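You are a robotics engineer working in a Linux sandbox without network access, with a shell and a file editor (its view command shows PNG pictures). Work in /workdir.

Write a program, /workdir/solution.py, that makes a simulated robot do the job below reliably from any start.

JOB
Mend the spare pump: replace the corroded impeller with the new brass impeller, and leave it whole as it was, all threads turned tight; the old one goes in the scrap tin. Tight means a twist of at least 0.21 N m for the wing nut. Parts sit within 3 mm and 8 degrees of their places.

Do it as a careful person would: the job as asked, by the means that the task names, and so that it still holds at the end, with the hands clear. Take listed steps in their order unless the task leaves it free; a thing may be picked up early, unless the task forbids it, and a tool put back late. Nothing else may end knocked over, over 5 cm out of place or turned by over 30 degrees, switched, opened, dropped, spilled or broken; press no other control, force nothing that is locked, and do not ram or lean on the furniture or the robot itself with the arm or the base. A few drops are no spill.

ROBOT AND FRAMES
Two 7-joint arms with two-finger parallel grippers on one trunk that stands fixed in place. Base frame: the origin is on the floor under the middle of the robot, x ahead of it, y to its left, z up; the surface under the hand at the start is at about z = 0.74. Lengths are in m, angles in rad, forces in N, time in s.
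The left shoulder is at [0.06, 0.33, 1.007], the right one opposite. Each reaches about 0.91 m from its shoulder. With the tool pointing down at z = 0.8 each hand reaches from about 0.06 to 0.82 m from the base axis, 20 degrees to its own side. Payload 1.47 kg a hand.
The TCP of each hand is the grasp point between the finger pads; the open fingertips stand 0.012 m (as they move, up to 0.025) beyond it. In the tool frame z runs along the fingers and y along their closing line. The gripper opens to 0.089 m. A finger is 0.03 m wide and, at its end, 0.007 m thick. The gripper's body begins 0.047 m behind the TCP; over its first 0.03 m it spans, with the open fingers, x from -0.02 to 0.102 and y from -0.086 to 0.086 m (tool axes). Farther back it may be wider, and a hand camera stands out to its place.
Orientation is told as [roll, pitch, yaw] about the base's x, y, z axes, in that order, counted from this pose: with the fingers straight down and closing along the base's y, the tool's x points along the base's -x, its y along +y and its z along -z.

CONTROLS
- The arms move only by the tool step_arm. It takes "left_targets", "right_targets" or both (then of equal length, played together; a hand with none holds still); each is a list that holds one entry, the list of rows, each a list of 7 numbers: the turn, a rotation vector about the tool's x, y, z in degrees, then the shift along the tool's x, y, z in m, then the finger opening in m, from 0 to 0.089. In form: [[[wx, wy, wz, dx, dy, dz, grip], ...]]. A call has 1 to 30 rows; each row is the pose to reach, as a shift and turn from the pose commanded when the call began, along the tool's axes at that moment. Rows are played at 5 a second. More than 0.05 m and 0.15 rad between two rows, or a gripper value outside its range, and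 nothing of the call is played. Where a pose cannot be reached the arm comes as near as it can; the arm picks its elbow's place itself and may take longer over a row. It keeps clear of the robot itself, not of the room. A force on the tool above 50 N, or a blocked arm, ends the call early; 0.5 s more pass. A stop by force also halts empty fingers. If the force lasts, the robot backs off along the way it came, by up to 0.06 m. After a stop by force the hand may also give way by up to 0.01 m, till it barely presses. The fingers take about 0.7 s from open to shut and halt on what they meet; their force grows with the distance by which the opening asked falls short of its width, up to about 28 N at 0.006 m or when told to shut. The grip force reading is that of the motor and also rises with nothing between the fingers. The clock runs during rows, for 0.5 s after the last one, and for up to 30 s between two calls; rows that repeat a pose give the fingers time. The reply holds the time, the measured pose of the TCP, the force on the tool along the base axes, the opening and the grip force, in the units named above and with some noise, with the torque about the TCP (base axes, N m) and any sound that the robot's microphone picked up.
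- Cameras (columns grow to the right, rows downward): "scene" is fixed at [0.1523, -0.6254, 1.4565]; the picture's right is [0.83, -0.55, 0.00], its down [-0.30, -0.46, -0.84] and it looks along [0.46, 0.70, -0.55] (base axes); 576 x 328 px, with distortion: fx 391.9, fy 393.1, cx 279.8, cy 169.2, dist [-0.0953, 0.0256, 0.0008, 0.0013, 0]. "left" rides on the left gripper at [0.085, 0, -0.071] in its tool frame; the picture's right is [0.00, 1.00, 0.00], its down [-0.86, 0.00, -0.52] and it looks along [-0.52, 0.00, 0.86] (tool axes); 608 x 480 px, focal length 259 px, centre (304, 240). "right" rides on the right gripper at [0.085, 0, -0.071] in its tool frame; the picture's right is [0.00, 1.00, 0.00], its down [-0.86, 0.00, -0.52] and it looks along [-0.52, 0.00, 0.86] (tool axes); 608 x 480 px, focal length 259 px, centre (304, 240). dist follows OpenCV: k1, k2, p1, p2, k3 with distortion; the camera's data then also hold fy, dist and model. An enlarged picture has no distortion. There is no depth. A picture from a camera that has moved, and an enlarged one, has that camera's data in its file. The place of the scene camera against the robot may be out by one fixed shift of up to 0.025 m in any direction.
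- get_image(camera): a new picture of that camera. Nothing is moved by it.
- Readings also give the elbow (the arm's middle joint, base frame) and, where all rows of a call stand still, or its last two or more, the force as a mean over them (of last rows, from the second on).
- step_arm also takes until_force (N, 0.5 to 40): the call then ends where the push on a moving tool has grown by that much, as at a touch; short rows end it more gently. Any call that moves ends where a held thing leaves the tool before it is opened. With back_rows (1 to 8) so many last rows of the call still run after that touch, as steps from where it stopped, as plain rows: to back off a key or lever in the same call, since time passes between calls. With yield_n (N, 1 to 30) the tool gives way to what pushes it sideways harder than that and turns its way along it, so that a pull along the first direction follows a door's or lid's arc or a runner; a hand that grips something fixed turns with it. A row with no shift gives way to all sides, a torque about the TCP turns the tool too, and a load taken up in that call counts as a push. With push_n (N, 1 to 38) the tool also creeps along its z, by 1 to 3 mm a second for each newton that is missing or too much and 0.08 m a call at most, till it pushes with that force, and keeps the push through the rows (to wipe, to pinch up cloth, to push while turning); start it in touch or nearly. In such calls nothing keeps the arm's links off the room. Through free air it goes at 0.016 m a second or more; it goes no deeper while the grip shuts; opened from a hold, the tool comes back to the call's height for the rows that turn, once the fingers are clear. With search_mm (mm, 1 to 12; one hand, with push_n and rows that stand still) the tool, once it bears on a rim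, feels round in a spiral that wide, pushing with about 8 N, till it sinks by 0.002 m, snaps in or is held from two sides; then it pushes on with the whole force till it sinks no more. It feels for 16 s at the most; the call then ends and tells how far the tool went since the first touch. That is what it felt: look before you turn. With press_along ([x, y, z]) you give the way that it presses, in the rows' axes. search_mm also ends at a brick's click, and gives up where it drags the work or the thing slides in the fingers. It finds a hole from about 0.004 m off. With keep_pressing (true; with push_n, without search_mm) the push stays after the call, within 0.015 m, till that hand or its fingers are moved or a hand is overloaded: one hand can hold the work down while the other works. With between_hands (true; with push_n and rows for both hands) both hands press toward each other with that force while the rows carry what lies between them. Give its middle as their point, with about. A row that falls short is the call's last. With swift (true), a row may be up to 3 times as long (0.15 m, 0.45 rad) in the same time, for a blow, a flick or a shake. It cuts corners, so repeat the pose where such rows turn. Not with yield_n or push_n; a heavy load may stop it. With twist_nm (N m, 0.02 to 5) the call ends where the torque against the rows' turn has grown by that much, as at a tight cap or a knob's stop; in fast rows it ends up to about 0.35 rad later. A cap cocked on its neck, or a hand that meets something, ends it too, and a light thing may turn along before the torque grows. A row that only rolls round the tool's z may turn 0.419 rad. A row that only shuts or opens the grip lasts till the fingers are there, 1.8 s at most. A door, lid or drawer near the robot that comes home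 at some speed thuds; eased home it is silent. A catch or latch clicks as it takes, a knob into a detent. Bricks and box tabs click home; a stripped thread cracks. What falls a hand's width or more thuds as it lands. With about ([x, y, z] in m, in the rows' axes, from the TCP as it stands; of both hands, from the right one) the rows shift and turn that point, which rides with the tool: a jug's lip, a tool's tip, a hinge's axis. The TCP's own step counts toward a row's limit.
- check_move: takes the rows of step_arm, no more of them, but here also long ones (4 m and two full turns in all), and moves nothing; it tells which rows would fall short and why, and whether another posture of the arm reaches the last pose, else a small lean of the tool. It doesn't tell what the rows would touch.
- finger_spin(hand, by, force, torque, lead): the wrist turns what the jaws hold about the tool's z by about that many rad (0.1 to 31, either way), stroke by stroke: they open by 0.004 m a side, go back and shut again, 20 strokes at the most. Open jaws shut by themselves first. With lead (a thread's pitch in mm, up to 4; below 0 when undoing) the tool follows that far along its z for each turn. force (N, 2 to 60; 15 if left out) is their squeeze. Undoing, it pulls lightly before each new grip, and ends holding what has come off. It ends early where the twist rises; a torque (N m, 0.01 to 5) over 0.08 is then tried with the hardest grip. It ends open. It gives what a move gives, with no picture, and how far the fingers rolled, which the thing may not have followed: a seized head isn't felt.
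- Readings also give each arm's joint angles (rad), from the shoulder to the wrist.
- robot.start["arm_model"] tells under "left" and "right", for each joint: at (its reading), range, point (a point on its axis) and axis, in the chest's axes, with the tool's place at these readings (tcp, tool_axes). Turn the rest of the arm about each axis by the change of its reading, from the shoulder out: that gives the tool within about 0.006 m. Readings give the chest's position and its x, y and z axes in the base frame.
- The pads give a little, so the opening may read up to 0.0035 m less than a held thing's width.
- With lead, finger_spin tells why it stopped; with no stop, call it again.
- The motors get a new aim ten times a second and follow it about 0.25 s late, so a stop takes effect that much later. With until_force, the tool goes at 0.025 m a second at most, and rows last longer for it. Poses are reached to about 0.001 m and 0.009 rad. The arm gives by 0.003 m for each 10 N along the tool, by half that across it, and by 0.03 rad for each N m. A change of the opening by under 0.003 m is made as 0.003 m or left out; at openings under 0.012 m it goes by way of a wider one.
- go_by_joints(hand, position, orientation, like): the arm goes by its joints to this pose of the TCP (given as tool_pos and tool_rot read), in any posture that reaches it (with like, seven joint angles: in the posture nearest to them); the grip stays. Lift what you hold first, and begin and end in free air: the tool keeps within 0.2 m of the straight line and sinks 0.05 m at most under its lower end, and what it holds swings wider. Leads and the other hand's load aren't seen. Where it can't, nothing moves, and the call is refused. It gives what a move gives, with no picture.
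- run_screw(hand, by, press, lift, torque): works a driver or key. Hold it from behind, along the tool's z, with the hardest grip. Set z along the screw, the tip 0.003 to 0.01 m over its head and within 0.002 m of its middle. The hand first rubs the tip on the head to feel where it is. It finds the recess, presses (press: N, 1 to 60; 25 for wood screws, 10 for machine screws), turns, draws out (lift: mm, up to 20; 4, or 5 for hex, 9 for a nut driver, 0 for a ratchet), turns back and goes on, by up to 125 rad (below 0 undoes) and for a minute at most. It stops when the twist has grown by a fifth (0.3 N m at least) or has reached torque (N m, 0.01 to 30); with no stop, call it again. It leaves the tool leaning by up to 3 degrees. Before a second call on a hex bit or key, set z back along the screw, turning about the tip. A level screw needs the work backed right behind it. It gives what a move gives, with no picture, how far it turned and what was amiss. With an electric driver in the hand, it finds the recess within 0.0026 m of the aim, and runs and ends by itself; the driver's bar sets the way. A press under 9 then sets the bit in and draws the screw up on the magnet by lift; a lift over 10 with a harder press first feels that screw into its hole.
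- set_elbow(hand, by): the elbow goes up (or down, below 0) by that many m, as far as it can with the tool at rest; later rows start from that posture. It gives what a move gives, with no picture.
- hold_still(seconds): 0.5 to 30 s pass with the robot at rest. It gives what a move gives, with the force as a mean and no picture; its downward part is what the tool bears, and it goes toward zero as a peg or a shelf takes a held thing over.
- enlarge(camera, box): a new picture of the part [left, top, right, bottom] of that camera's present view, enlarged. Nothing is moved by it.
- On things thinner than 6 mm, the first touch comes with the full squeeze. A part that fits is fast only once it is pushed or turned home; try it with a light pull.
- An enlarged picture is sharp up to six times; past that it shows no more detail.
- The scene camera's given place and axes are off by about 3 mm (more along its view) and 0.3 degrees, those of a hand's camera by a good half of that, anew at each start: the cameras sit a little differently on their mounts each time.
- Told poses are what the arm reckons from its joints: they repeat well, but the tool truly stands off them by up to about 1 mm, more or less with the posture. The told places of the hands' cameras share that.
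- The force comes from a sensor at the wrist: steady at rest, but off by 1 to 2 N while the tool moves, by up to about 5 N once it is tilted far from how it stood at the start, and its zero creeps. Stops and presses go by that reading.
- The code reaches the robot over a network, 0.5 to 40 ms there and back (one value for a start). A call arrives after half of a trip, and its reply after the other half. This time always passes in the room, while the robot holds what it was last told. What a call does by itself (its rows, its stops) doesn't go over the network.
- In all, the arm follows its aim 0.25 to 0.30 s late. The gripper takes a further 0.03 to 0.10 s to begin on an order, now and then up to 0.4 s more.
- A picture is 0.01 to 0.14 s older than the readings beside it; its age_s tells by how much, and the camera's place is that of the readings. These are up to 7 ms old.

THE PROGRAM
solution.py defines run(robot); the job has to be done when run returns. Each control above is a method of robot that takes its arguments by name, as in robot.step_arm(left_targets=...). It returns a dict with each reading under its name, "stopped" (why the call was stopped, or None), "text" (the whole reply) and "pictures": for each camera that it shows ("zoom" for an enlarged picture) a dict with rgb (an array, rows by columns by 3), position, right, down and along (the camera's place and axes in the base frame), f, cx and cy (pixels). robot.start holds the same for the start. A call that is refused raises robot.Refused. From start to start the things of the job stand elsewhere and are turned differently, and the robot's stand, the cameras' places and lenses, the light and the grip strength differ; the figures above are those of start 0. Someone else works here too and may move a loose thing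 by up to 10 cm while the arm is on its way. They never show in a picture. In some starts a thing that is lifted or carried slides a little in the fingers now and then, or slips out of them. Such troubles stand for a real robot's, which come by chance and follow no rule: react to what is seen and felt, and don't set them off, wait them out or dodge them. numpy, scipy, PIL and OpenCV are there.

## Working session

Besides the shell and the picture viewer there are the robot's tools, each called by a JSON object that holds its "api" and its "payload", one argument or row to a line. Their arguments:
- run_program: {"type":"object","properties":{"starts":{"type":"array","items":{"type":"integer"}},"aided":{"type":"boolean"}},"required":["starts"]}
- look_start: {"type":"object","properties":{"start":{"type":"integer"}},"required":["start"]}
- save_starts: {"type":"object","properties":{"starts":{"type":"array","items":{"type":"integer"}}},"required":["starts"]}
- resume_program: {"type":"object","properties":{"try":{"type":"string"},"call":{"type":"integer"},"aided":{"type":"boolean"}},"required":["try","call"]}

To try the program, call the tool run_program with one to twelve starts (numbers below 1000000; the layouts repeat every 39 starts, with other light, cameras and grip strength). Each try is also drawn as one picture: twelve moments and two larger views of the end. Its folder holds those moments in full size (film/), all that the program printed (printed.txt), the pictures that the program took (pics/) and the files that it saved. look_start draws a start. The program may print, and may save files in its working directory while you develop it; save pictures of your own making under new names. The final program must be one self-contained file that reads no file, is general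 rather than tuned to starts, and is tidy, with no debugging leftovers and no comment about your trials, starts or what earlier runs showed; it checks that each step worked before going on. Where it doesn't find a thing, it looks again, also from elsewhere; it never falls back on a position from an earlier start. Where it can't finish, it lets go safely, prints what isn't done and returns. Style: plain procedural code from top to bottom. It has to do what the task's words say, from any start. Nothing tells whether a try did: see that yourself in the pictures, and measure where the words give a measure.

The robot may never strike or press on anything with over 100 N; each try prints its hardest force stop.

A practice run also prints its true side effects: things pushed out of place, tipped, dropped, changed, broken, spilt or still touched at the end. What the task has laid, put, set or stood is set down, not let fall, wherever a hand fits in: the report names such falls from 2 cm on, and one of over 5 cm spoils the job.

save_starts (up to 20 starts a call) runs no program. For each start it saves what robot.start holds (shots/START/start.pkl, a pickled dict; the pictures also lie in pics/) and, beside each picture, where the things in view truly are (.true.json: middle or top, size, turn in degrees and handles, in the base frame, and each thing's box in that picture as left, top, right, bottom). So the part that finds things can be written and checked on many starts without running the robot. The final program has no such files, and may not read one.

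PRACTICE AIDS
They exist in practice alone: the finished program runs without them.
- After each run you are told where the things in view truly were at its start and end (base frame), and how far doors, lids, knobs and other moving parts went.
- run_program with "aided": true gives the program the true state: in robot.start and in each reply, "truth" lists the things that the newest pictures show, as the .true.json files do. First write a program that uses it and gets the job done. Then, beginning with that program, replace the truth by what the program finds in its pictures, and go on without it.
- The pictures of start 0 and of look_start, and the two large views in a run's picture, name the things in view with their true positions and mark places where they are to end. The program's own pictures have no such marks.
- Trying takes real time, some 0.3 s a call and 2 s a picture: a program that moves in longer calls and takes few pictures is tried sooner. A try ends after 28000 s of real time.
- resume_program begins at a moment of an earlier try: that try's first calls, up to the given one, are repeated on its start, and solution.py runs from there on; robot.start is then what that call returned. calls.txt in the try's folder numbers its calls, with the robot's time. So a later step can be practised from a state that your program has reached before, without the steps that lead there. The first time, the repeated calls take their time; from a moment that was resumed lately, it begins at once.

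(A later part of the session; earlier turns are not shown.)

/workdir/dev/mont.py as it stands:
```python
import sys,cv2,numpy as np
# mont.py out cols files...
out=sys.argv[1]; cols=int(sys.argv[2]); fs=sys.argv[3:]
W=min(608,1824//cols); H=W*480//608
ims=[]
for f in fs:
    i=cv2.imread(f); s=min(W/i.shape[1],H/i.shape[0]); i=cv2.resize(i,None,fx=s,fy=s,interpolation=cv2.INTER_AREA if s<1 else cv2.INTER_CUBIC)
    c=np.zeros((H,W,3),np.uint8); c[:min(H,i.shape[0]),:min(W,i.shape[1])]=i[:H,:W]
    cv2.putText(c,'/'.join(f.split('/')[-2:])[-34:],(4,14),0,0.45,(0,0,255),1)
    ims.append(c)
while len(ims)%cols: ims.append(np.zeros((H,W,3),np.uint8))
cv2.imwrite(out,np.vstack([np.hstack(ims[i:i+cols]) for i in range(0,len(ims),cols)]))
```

```bash
cd /workdir; sed -n 850,1260p solution.py
```

```text
# ---------------------------------------------------------------- fallen parts

def floor_under(name):
    """The height of what a fallen part lies on, as far as that can be told."""
    place, seat = W.place[name], W.seat[name]
    if not on_pump(place):
        return 0.0
    if name in NUTS:
        return COVER_SEAT + COVER.tall if apart(place, W.place["pump"]) < COVER.width / 2 else NUT_SEAT
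    return seat[2] - W.table if apart(place, seat) < 0.012 else IMPELLER_SEAT


def rescue_plan(name, shape):
    """The hand and the pose with which to get at a fallen part, and the hold to put it down in."""
    part, place, floor = PARTS[name], W.place[name], floor_under(name)
    level = floor + (0.002 if part is NUT or part is CAP else part.grip)
    tops = obstacles(name, np.r_[place[:2], W.table + floor])
    lined_up = place[3] + np.arange(0.0, 6.2, shape.period or ROUND[1])
    ways = [(lined_up, shape.hold, (shape.tip, shape.hold[1]))] if shape is not part and shape.tip else []
    ways += [(yaws, hold, hold) for hold in HOLDS for yaws in (lined_up, ROUND)]
    plans = [(*best_pose(hand, holding_poses(place, level, hold, yaws), shape.span + SLACK, tops), hand, final)
             for yaws, hold, final in ways for hand in HANDS]
    pose, _, hand, final = min(plans, key=lambda plan: round(plan[1], 3))
    return hand, pose, final


def rescue(name, shape):
    """Pick up a fallen part by feel, coming in along the fingers with a wide opening."""
    hand, pose, final = rescue_plan(name, shape)
    opening, outward = shape.span + SLACK, np.r_[-axes(pose)[:, 2], 0.0, 0.0, 0.0]
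    start = within_reach(hand, pose + outward * (W.table + CRUISE - pose[2]) / outward[2])
    retire(OTHER[hand])
    travel(hand, start, grip=opening, exact=True)
    if feel(hand, pose + 0.03 * outward) or feel(hand, pose):
        move(hand, W.aim[hand] + 0.003 * outward)
    set_grip(hand, 0.0)
    if width(hand) > 0.002:
        W.held[hand] = SimpleNamespace(name=name, hold=final, turn=W.place[name][3] - pose[5])
        if not feel(hand, over(hand, 0.025), 15.0, 0.003):
            W.blocked.clear()
            return move(hand, start)
    W.held[hand] = None
    W.blocked.append(pose)
    set_grip(hand, opening)
    move(hand, start)


def stands_free(name):
    """Whether an upright part is clear of all else, and easy for the left hand to take."""
    place = W.place[name]
    return grip_pose("left", name, place, SQUARE)[1] == 0 and all(
        apart(place, there) > PARTS[name].radius + PARTS[other].radius
        for other, there in W.place.items() if other != name)


def back_on_stud(name):
    """Whether an upright part is a wing nut that sits squarely on its own stud."""
    place, seat = W.place[name], W.seat[name]
    if name not in NUTS or apart(place, seat) > 0.0025:
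        return False
    easy = easy_yaw("left", seat)
    foot = probe("left", seat, NUT_SEAT + NUT.tall + 0.004, easy + wrap(place[3] - easy, np.pi)) - NUT.tall
    place[2] = W.table + max(foot, NUT_SEAT)
    return -0.002 < foot - NUT_SEAT < 0.008


def recover(name):
    """Get a part that has fallen back on its foot, where the job can go on with it."""
    for _ in range(10):
        if holder(name):
            park(holder(name))
        seen = search(name)
        W.place[name] = seen.place
        if seen.shape is PARTS[name] and (back_on_stud(name) if on_pump(seen.place) else stands_free(name)):
            W.astray.remove(name)
            return
        choose_berth(name, MIDDLE, 0.06)
        rescue(name, seen.shape)
    raise Lost(f"the {name} does not stand up again")


# ---------------------------------------------------------------- wing nuts

def stroke(axis, yaw, rise, **options):
    """Turn the left hand round an upright axis to this yaw, rising as it goes."""
    start = W.aim["left"]
    count = int(np.ceil(max(abs(yaw - start[5]) / 0.4, abs(rise) / 0.0004)))
    poses = []
    for share in np.arange(1, count + 1) / count:
        angle = share * (yaw - start[5])
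        pose = turned(raised(start, share * rise), angle)
        pose[:2] = axis[:2] + about_z(angle)[:2, :2] @ (start[:2] - axis[:2])
        poses.append(pose)
    return play("left", poses, **options)


def regrip(axis, turn, rise):
    """Let go of the wings, swing round them by half a turn and grip them again."""
    start = W.aim["left"]
    centred = np.r_[axis[:2], start[2] + rise, start[3:]]
    swing = [turned(centred, turn * k / 8) for k in range(1, 9)]
    play("left", [raised(start, rise), centred, *swing, swing[-1]], [0.0, *[WING_ROOM] * 9, 0.0])
    if abs(width("left") - NUT.width) > 0.003:
        raise Trouble("the fingers missed a wing nut's wings")


def grip_wings(name, yaw):
    """Grip a wing nut on its stud, with the hand within half a turn short of this yaw."""
    place = find("left", name)
    pose = within_reach("left", pose_at(W.seat[name], STUD_TIP + 0.008, yaw - (yaw - place[3]) % np.pi))
    pose[2] = place[2] + NUT.grip
    grasp("left", name, pose)


def unscrew(name):
    """Turn a wing nut off its stud, half a turn at a time, and lift it."""
    axis = W.seat[name]
    last = easy_yaw("left", axis) + np.pi / 2
    grip_wings(name, last)
    for _ in range(24):
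        before, rest = measured("left"), push("left")
        turn = last - W.aim["left"][5]
        stroke(axis, last, 0.003)
        after = measured("left")
        if after[2] - before[2] > 0.002 and push("left") - rest > -2.0:
            W.place[name][3] = last
            pulled = W.aim["left"]
            if lift("left", name, SQUARE, 8.0):
                return
            move("left", pulled)
        if turn > 3.0:
            axis[:2] += 0.4 * ((before + after)[:2] / 2 - axis[:2])
        W.place[name][2] += PITCH * turn / (2 * np.pi)
        regrip(axis, -np.pi, PITCH * turn / (2 * np.pi) - 0.003)
    raise Trouble(f"the {name} does not come off")


def is_fast(pull):
    """Whether the gripped part stays put under a light pull."""
    start = raised(W.aim["left"], measured("left")[2] - W.aim["left"][2])
    play("left", [raised(start, pull)] * 3)
    fast = push("left") - W.free_push < -1.5
    play("left", [start])
    return fast


def tighten():
    """Turn on in small steps. True once the twist, taken over the last few, is well over what is asked."""
    twists = []
    while len(twists) < 24:
        play("left", [turned(W.aim["left"], -0.05)] * 3)
        twists.append(abs(twist("left") - W.free_twist))
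        if len(twists) >= 3 and np.mean(twists[-3:]) > 1.75 * TIGHT:
            return True
        if len(twists) >= 8 and np.mean(twists[-3:]) < 0.1:
            break
    return False


def start_thread(name, first):
    """Set a wing nut on its stud at this yaw, and turn it till it holds."""
    axis = W.seat[name]
    fetch(name)
    if insert(axis, [first], NUT_SEAT + 0.006, STUD_TIP, 6.0):
        for _ in range(4):
            stroke(axis, first - np.pi, -0.0015)
            if is_fast(0.0035):
                W.held["left"] = None
                W.place[name] = axis + [0.0, 0.0, 0.0055, 0.0]
                return
            stroke(axis, first, 0.0015)
        move("left", over("left", 0.03))
    park("left")
    raise Trouble(f"the {name} does not take the thread")


def screw_on(name):
    """Put a wing nut on its stud and turn it down tight."""
    axis = W.seat[name]
    first = easy_yaw("left", axis) + np.pi / 2
    if not holder(name) and on_pump(W.place[name]):
        grip_wings(name, first)
    else:
        start_thread(name, first)
    place = W.place[name]
    for _ in range(24):
        if W.aim["left"][5] < first - 2.4:
            regrip(axis, np.pi, place[2] + NUT.grip - W.aim["left"][2])
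        start = W.aim["left"][5]
        stopped = stroke(axis, first - np.pi, -0.001, twist_nm=0.12)
        place[2] = max(place[2] - PITCH * (start - W.aim["left"][5]) / (2 * np.pi), axis[2])
        if stopped and tighten():
            release("left", name)
            if probe("left", axis, NUT_SEAT + NUT.tall) > NUT_SEAT + NUT.tall + LEEWAY:
                take_off(name)
                raise Trouble(f"the {name} jammed before it was down")
            return
    raise Trouble(f"the {name} does not come tight")


# ---------------------------------------------------------------- the job

def insert(point, yaws, home, clear, force):
    """Lower the held part over a point and feel for the way in. True once its foot is at home."""
    rise = W.held["left"].rise
    for yaw in yaws:
        above = within_reach("left", pose_at(point, clear + rise + 0.008, yaw))
        goal = within_reach("left", pose_at(point, clear + rise, yaw))
        goal[2] = W.table + home + rise - 0.006
        travel("left", above, exact=True)
        W.free_push, W.free_twist = push("left"), twist("left")
        feel("left", goal)
        if height("left") - rise > home + LEEWAY:
            play("left", [W.aim["left"]] * 2, push_n=force, search_mm=5)
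        if height("left") - rise < home + LEEWAY:
            return True
        feel("left", np.r_[W.aim["left"][:2], above[2] + 0.015, W.aim["left"][3:]], 15.0, 0.004)
    return False


def check_hold(name):
    """Bring the held part over the pump and see whether it has slid or turned in the fingers."""
    held, pump = W.held["left"], W.place["pump"]
    travel("left", within_reach("left", pose_at(pump, CRUISE, matching_yaws(name, [0.0])[0])))
    pose = measured("left")
    seen = sight("left", name, np.r_[pose[:2], pose[2] - held.rise - 0.002, pose[5] + held.turn], 0.003, 0.005)
    if seen is None or pose[2] - seen.place[2] > held.rise + 0.003:
        park("left")
        raise Trouble(f"the {name} has slid in the fingers")
    held.turn = seen.place[3] - pose[5]


def matching_yaws(name, nudges):
    """The tool's yaws that line the held part up with the pump; its own parts go back as they were."""
    part, easy = PARTS[name], easy_yaw("left", W.place["pump"])
    turn = wrap(W.place["pump"][3] - W.held["left"].turn - easy)
    if part is BRASS or abs(turn) > (ROLL if part is CAP else ROLL + 0.4):
        turn = wrap(turn, part.period or np.pi)
    return [easy + turn + nudge for nudge in nudges]


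def leave_seated(name, seat, offset=0.0):
    """Let go of a part in the pump and feel whether its top is as low as it should be."""
    pump = W.place["pump"]
    W.place[name] = np.array([pump[0], pump[1], W.table + seat, W.aim["left"][5] + W.held["left"].turn])
    release("left", name)
    top = probe("left", pump[:3] + offset * heading(W.aim["left"][5]), seat + PARTS[name].tall)
    if abs(top - seat - PARTS[name].tall) > LEEWAY:
        raise Trouble(f"the {name} does not sit home")


def place_pump():
    """See the cover from opposite sides and feel its top; that also trues up the left camera."""
    cover, tools, sightings = W.place["cover"], [], []
    easy = easy_yaw("left", cover)
    for yaw in (easy - np.pi / 2, easy + np.pi / 2):
        hover("left", cover, yaws=[yaw], back=0.026)
        tools.append(axes(measured("left")))
        sightings.append(sight("left", "cover", cover, 0.015, 0.009))
    if None in sightings:
        raise Trouble("the pump can't be made out")
    places = np.array([seen.place for seen in sightings])
    places[1, 3] = places[0, 3] + wrap(places[1, 3] - places[0, 3], COVER.period)
    middle = places.mean(axis=0)
    top = probe("left", middle[:3] + 0.008 * heading(W.aim["left"][5]), COVER_SEAT + COVER.tall)
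    if top < 0:
        raise Trouble("the pump isn't where it was seen")
    W.table += top - COVER_SEAT - COVER.tall
    sums = np.vstack([np.c_[-tool, np.eye(3)[:, :2]] for tool in tools])
    solved = np.linalg.lstsq(sums, np.ravel(places[:, :3] - (W.table + COVER_SEAT) * UP), rcond=None)[0]
    W.camera_shift["left"] += solved[:3]
    return np.array([solved[3], solved[4], W.table, middle[3]])


def survey():
    """Find the pump, the brass impeller and the tin, and work out where the pump's parts sit."""
    unfold("right", rest_pose("right"), [-0.2, -0.6, 0.0, 2.2, 0.0, 1.5, 0.0])
    unfold("left", pose_at((0.56, 0.12), 0.42, 0.0), [0.4, 0.4, 0.0, 0.9, 0.0, 1.9, -2.7])
    set_grip("left", 0.0)
    picture = look("left")
    note_clutter(picture)
    wanted = {"cover": COVER_SEAT, "brass impeller": 0.0, "scrap tin": 0.0}
    sightings = {name: spot("left", name, picture, foot) for name, foot in wanted.items()}
    for name, foot in wanted.items():
        W.place[name] = (sightings[name][0] if sightings[name] else search(name, [(foot, 0.0)])).place
    pump = place_pump()
    pump[3] += max(THIRDS, key=lambda turn: fit(picture, PUMP, pump + [0.0, 0.0, 0.0, turn], 0.003).score)
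    W.place["pump"] = pump
    W.place["brass impeller"][2] = W.place["scrap tin"][2] = W.table
    for name, seat in (("cover", COVER_SEAT), ("shaft cap", CAP_SEAT), ("corroded impeller", IMPELLER_SEAT)):
        W.seat[name] = pump + [0.0, 0.0, seat, 0.0]
    for name, turn in zip(NUTS, THIRDS):
        W.seat[name] = pump + [*STUD_CIRCLE * heading(pump[3] + turn)[:2], NUT_SEAT, 0.0]
    W.place.update({name: seat.copy() for name, seat in W.seat.items()})
    W.seat["brass impeller"] = W.seat["corroded impeller"]
    choose_berth("cover", pump[:2] + BESIDE)


def take_off(name):
    """Take a part off the pump and stand it on the table."""
    if not holder(name) and on_pump(W.place[name]):
        choose_berth(name, W.place["pump"][:2] + BESIDE)
        if name in NUTS:
            unscrew(name)
        fetch(name)
    if holder(name):
        park(holder(name))


def scrap(name):
    """Stand the old impeller in the tin, with whichever hand reaches that."""
    def in_tin():
        return W.place["scrap tin"] + [0.0, 0.0, TIN_FLOOR, 0.0]

    if not holder(name):
        choose_berth(name, MIDDLE)
    if not holder(name) and on_pump(W.place[name]):
        fetch(name)
    hand = holder(name)
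    if hand and laying_pose(hand, in_tin())[1] > 0:
        park(hand)
    if not holder(name):
        place = find("left", name)
        try:
            hand, hold = carrier(name, place, in_tin())
        except Trouble:
            fetch(name)
            raise
        if hand == "right":
            find(hand, name)
        take(hand, name, hold)
    find(hand, "scrap tin")
    set_down(hand, in_tin())
    if apart(find(hand, name), find(hand, "scrap tin")) > 0.04:
        raise Trouble(f"the {name} is not in the tin")
    del W.berth[name]


def fit_impeller(name):
    if not holder(name):
        choose_berth(name, MIDDLE)
    fetch(name)
    check_hold(name)
    if not insert(W.place["pump"], matching_yaws(name, (0.0, 0.1, -0.1)), IMPELLER_SEAT, CAP_SEAT + 0.012, 10.0):
        park("left")
        raise Trouble(f"the {name} does not go on the shaft")
    leave_seated(name, IMPELLER_SEAT, 0.02)


def fit_cap(name):
    fetch(name)
    if insert(W.place["pump"], matching_yaws(name, [0.0]), CAP_SEAT + 0.0015, CAP_SEAT + 0.012, 8.0):
        for force in (16.0, 26.0):
            feel("left", raised(W.aim["left"], -0.025), force, 0.001)
            if is_fast(0.003):
                leave_seated(name, CAP_SEAT)
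                return
        move("left", over("left", 0.04))
    park("left")
    raise Trouble(f"the {name} does not snap on")


def fit_cover(name):
    fetch(name)
    check_hold(name)
    if not insert(W.place["pump"], matching_yaws(name, (0.0, 0.025, -0.025)), COVER_SEAT, CAP_SEAT + CAP.tall, 10.0):
        park("left")
        raise Trouble(f"the {name} does not go over the studs")
    leave_seated(name, COVER_SEAT, 0.008)


def insist(step, *arguments):
    """Do a step, and try it again a few times if it goes wrong."""
    for tries_left in range(9, -1, -1):
        try:
            for name in sorted(W.astray):
                recover(name)
            return step(*arguments)
        except (Trouble, W.robot.Refused) as trouble:
            print(f"{trouble}; " + ("trying again" if tries_left else "giving up"))
            for hand in HANDS:
                if not W.held[hand] and W.grip[hand] == 0 and width(hand) > 0.002:
                    set_grip(hand, width(hand) + SLACK)
            if not tries_left:
                raise


def run(robot):
    wake(robot)
    steps = [("find the pump, the brass impeller and the tin", survey)]
    steps += [(f"take off the {name}", take_off, name) for name in (*NUTS, "cover", "shaft cap")]
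    steps += [("put the corroded impeller in the tin", scrap, "corroded impeller"),
              ("fit the brass impeller", fit_impeller, "brass impeller"),
              ("fit the shaft cap", fit_cap, "shaft cap"),
              ("fit the cover", fit_cover, "cover")]
    steps += [(f"tighten the {name}", screw_on, name) for name in NUTS]
    try:
        while steps:
            insist(*steps[0][1:])
            steps.pop(0)
        print("The pump is mended.")
    except (Lost, Trouble, robot.Refused) as trouble:
        print(f"Not done, as {trouble}: " + "; ".join(step[0] for step in steps))
    for hand in HANDS:
        try:
            if W.held[hand]:
                park(hand)
            retire(hand)
        except (Trouble, robot.Refused) as trouble:
            print(f"The {hand} hand is not clear: {trouble}")
```

View /workdir/runs/038_start93/film.png

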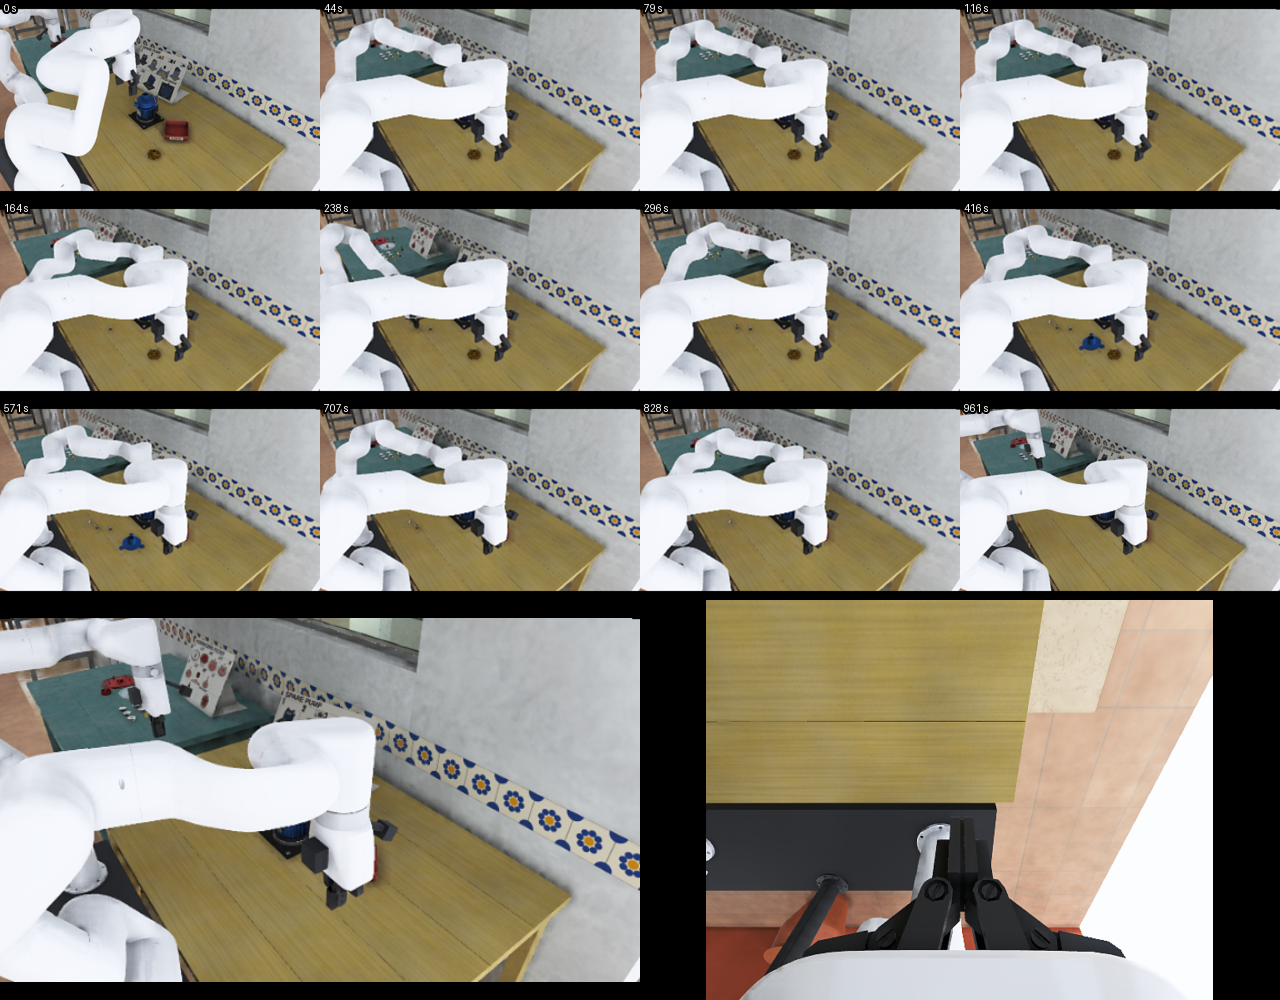

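```bash
cd /workdir; P=runs/038_start93/pics; python3 dev/mont.py /tmp/m.png 4 $P/261_zoom.png $P/265_zoom.png $P/271_zoom.png $P/280_zoom.png $P/282_zoom.png $P/285_left.png $P/287_zoom.png $P/298_zoom.png $P/315_zoom.png $P/343_zoom.png $P/412_zoom.png $P/476_zoom.png; cat runs/038_start90/printed.txt; ls runs/038_start90/pics | grep png | tr '\n' ' '
```

```text
the brass impeller is no longer where it was seen; trying again
the cover slipped out of the fingers; trying again
The pump is mended.
000_left.png 000_right.png 000_scene.png 005_left.png 006_zoom.png 007_zoom.png 008_zoom.png 009_zoom.png 010_zoom.png 013_zoom.png 017_zoom.png 025_left.png 026_left.png 029_zoom.png 033_zoom.png 085_left.png 087_zoom.png 091_zoom.png 136_left.png 138_zoom.png 142_zoom.png 184_left.png 186_zoom.png 189_zoom.png 201_left.png 204_zoom.png 207_zoom.png 220_left.png 222_zoom.png 225_zoom.png 232_zoom.png 240_zoom.png 242_zoom.png 244_left.png 246_zoom.png 252_zoom.png 255_left.png 257_zoom.png 259_left.png 260_zoom.png 261_zoom.png 263_zoom.png 269_zoom.png 275_zoom.png 288_zoom.png 292_zoom.png 311_zoom.png 314_zoom.png 322_left.png 323_zoom.png 324_zoom.png 326_left.png 327_zoom.png 328_zoom.png 329_zoom.png 331_zoom.png 333_left.png 352_right.png 353_zoom.png 355_zoom.png 358_zoom.png 363_zoom.png 369_zoom.png 380_zoom.png 383_zoom.png 438_zoom.png 442_zoom.png 496_zoom.png 500_zoom.png # notes (dev only)
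```

View /tmp/m.png

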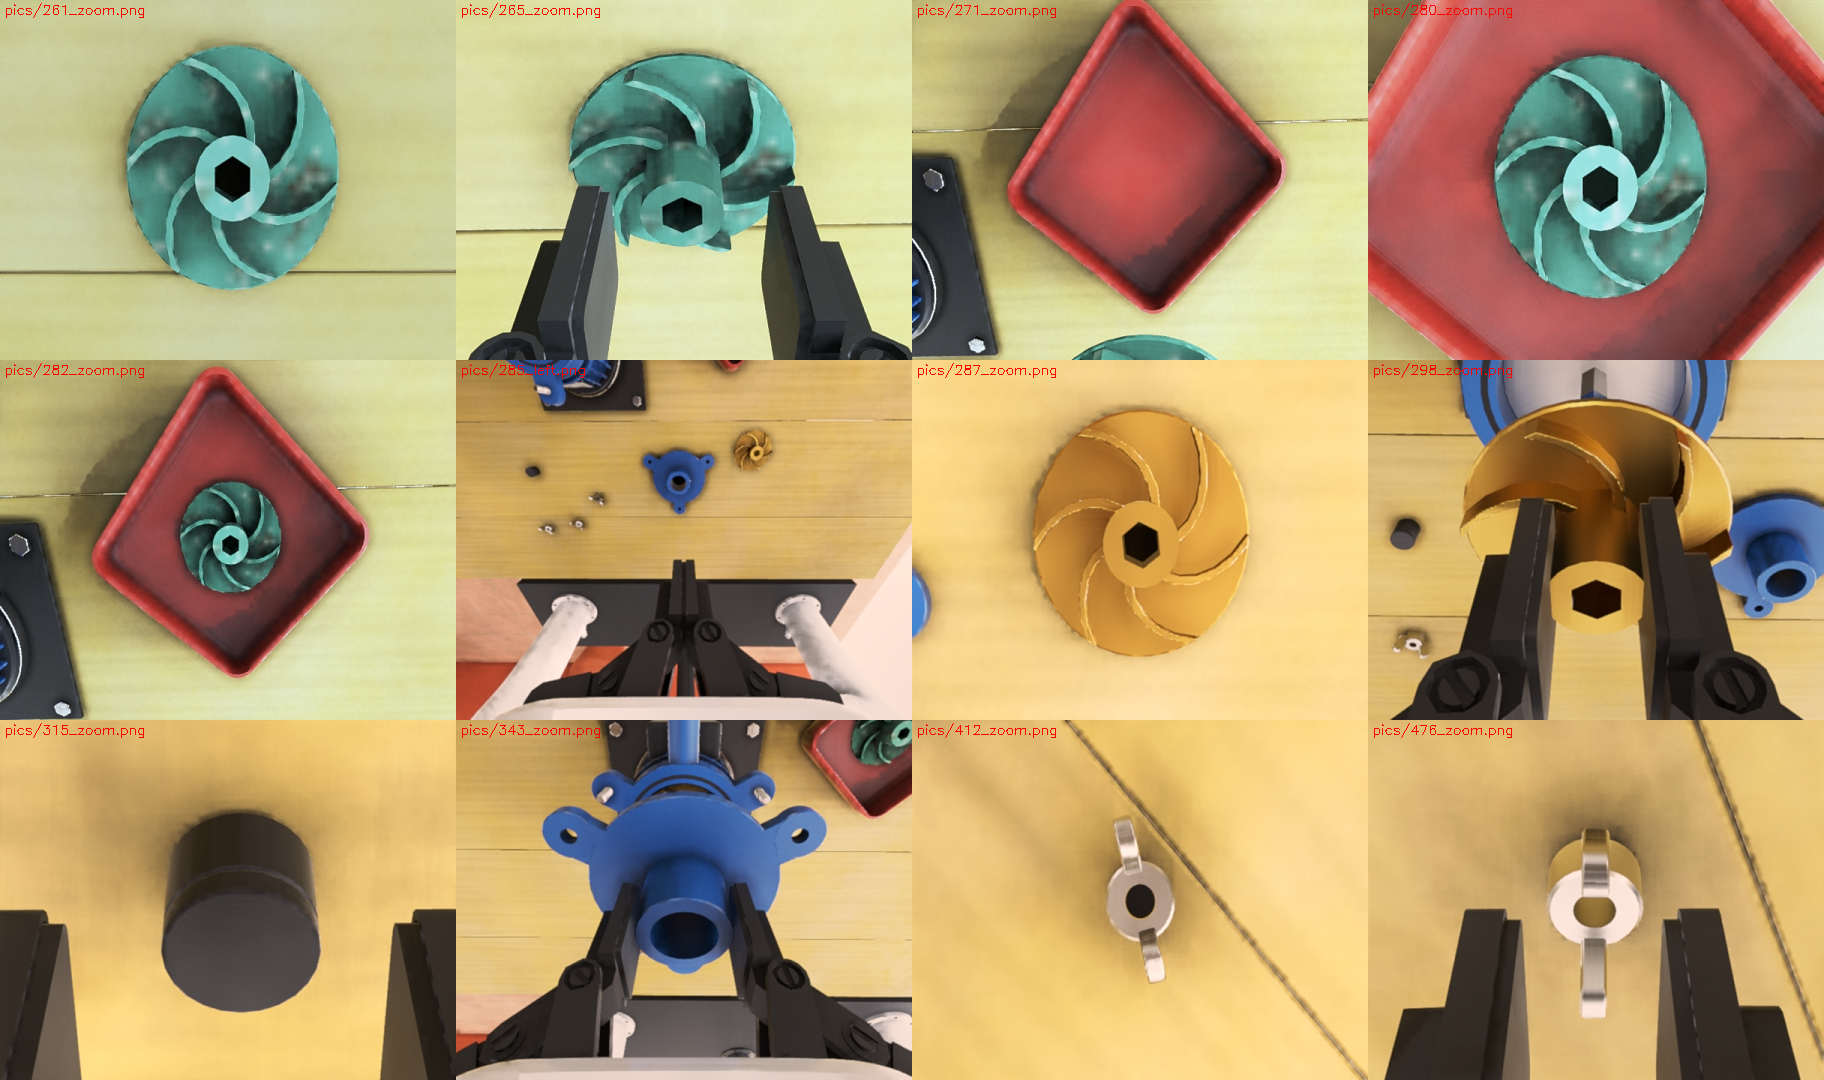

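```bash
cd /workdir; sed -n 305,385p runs/038_start90/calls.txt | cut -c1-260; P=runs/038_start90/pics; python3 dev/mont.py /tmp/m.png 4 $P/311_zoom.png $P/314_zoom.png $P/322_left.png $P/323_zoom.png $P/324_zoom.png $P/326_left.png $P/327_zoom.png $P/328_zoom.png $P/329_zoom.png $P/331_zoom.png $P/333_left.png $P/352_right.png $P/353_zoom.png $P/355_zoom.png $P/358_zoom.png $P/369_zoom.png
```

```text
305 615.5 s get_image
306 615.6 s enlarge
307 618.4 s step_arm
308 618.5 s enlarge
309 620.8 s step_arm
310 624.4 s step_arm
311 624.4 s enlarge
312 626.4 s step_arm
313 628.2 s step_arm
314 629.4 s step_arm
315 630.6 s step_arm
316 630.6 s enlarge
317 633.5 s step_arm
318 635.1 s step_arm
319 636.9 s step_arm
320 638.6 s step_arm
321 642.0 s step_arm
322 642.0 s enlarge
323 643.5 s step_arm
324 648.6 s step_arm
325 649.6 s step_arm
326 650.4 s step_arm
327 651.9 s step_arm
328 655.6 s step_arm
329 656.4 s step_arm
330 657.4 s step_arm
331 659.3 s step_arm
332 659.4 s enlarge
333 663.0 s step_arm
334 664.8 s step_arm
335 664.9 s enlarge
336 666.7 s step_arm
337 667.7 s step_arm
338 669.5 s step_arm
339 671.3 s step_arm
340 674.0 s step_arm
341 676.2 s step_arm
342 678.4 s step_arm
343 684.2 s step_arm
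344 686.4 s step_arm
345 687.6 s step_arm
346 688.4 s step_arm
347 692.3 s step_arm
348 694.5 s step_arm
349 698.5 s step_arm
350 700.7 s step_arm
351 704.7 s step_arm
352 707.2 s step_arm
353 711.2 s step_arm
354 713.4 s step_arm
355 717.4 s step_arm
356 719.6 s step_arm
357 723.8 s step_arm
358 725.9 s step_arm
359 729.9 s step_arm
360 732.1 s step_arm
361 736.1 s step_arm
362 738.3 s step_arm
363 742.2 s step_arm
364 744.8 s step_arm
365 748.8 s step_arm
366 751.2 s step_arm
367 755.2 s step_arm
368 757.4 s step_arm
369 761.3 s step_arm
370 762.3 s step_arm
371 763.5 s step_arm
372 764.6 s step_arm
373 765.8 s step_arm
374 767.0 s step_arm
375 768.2 s step_arm
376 769.4 s step_arm
377 770.5 s step_arm
378 771.7 s step_arm
379 772.9 s step_arm
380 773.9 s step_arm
381 774.7 s step_arm
382 775.6 s step_arm
383 779.3 s step_arm
384 780.1 s step_arm
385 781.0 s step_arm
```

View /tmp/m.png

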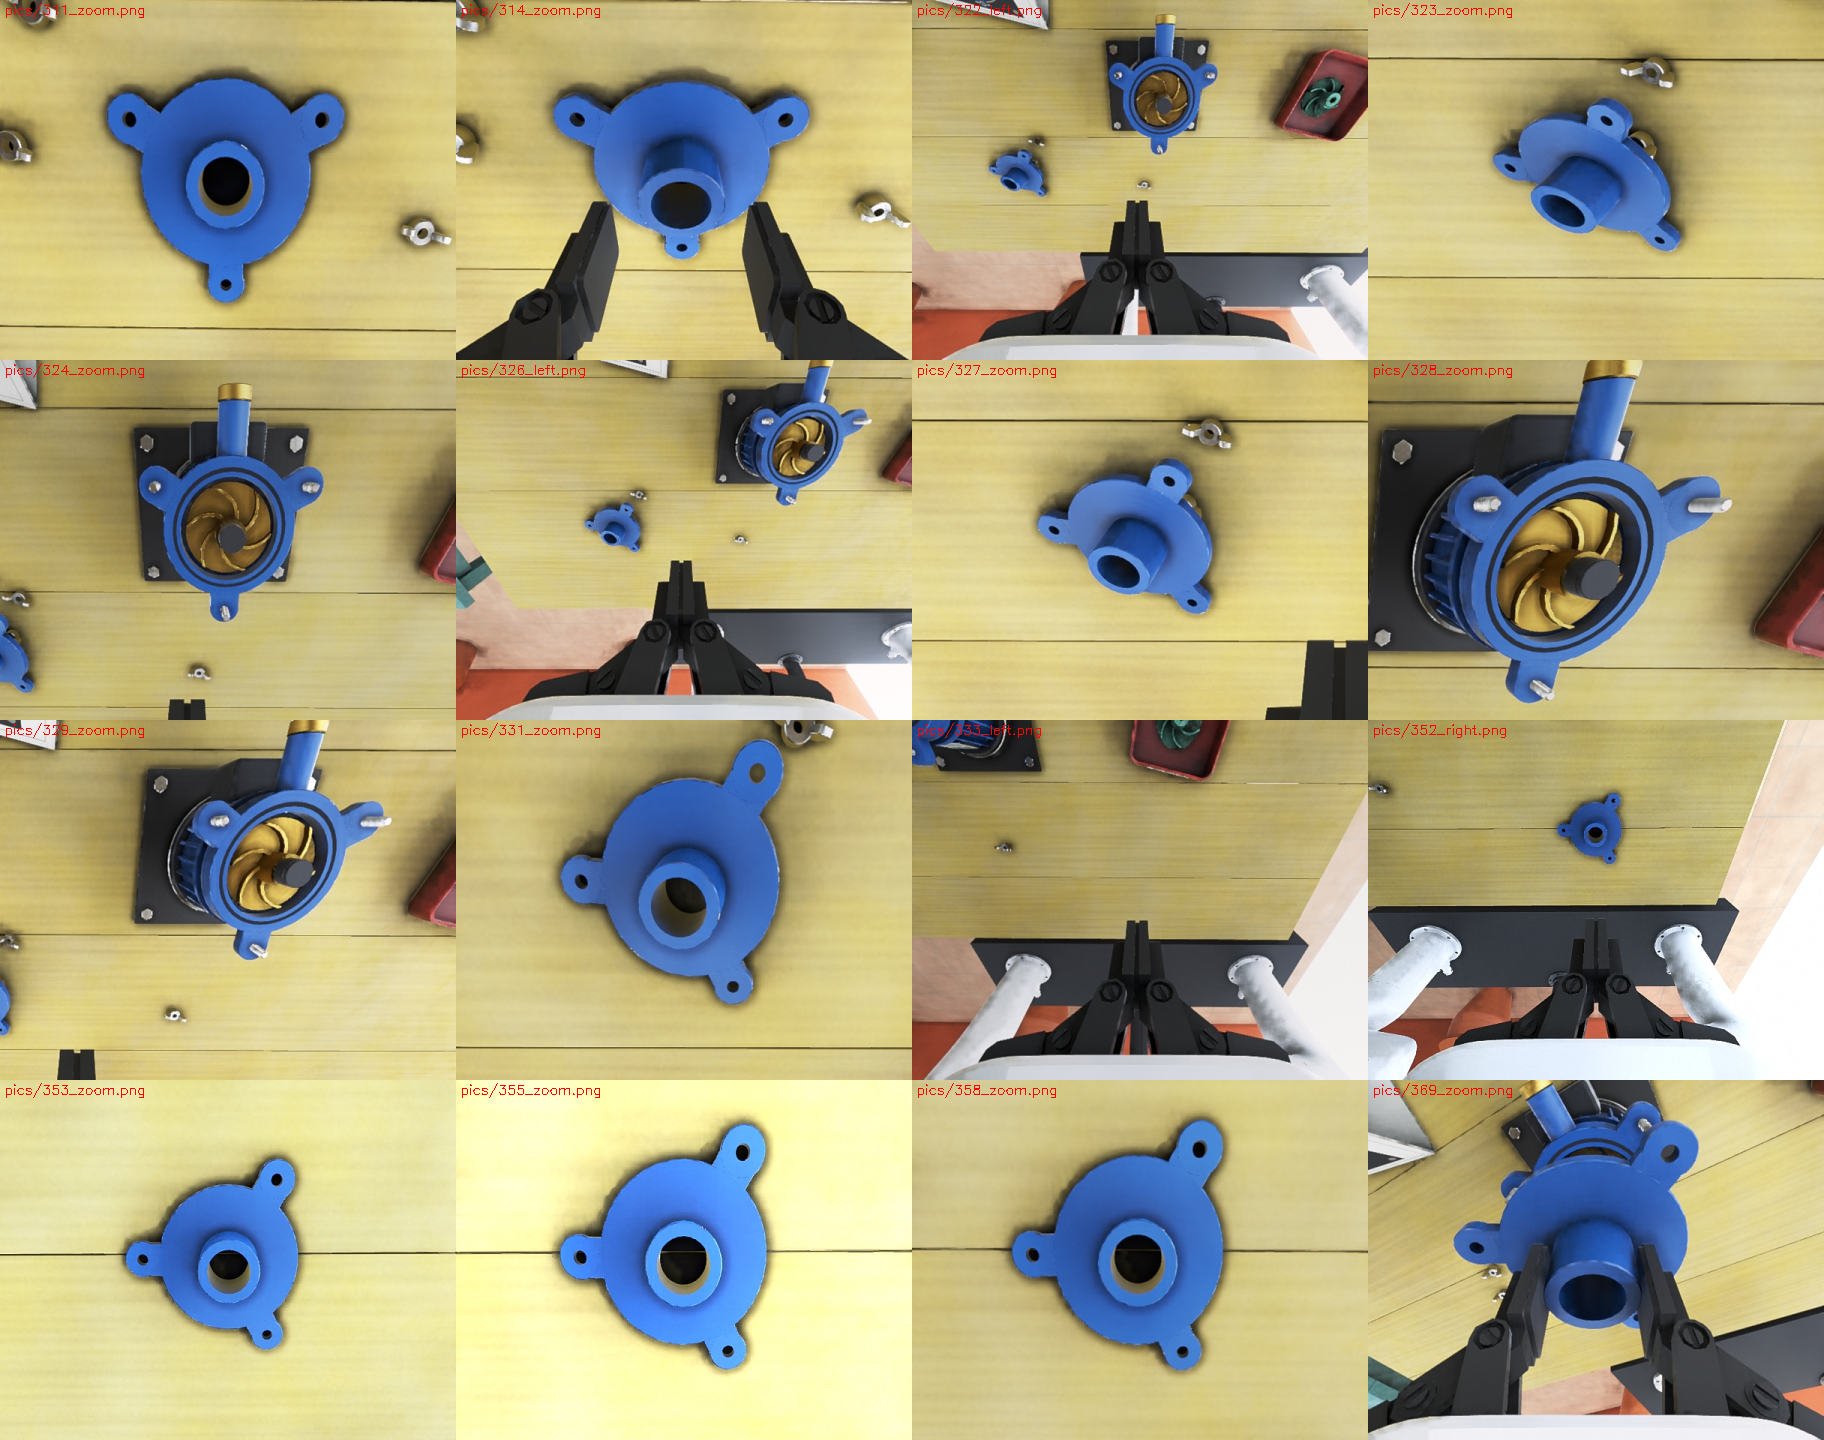

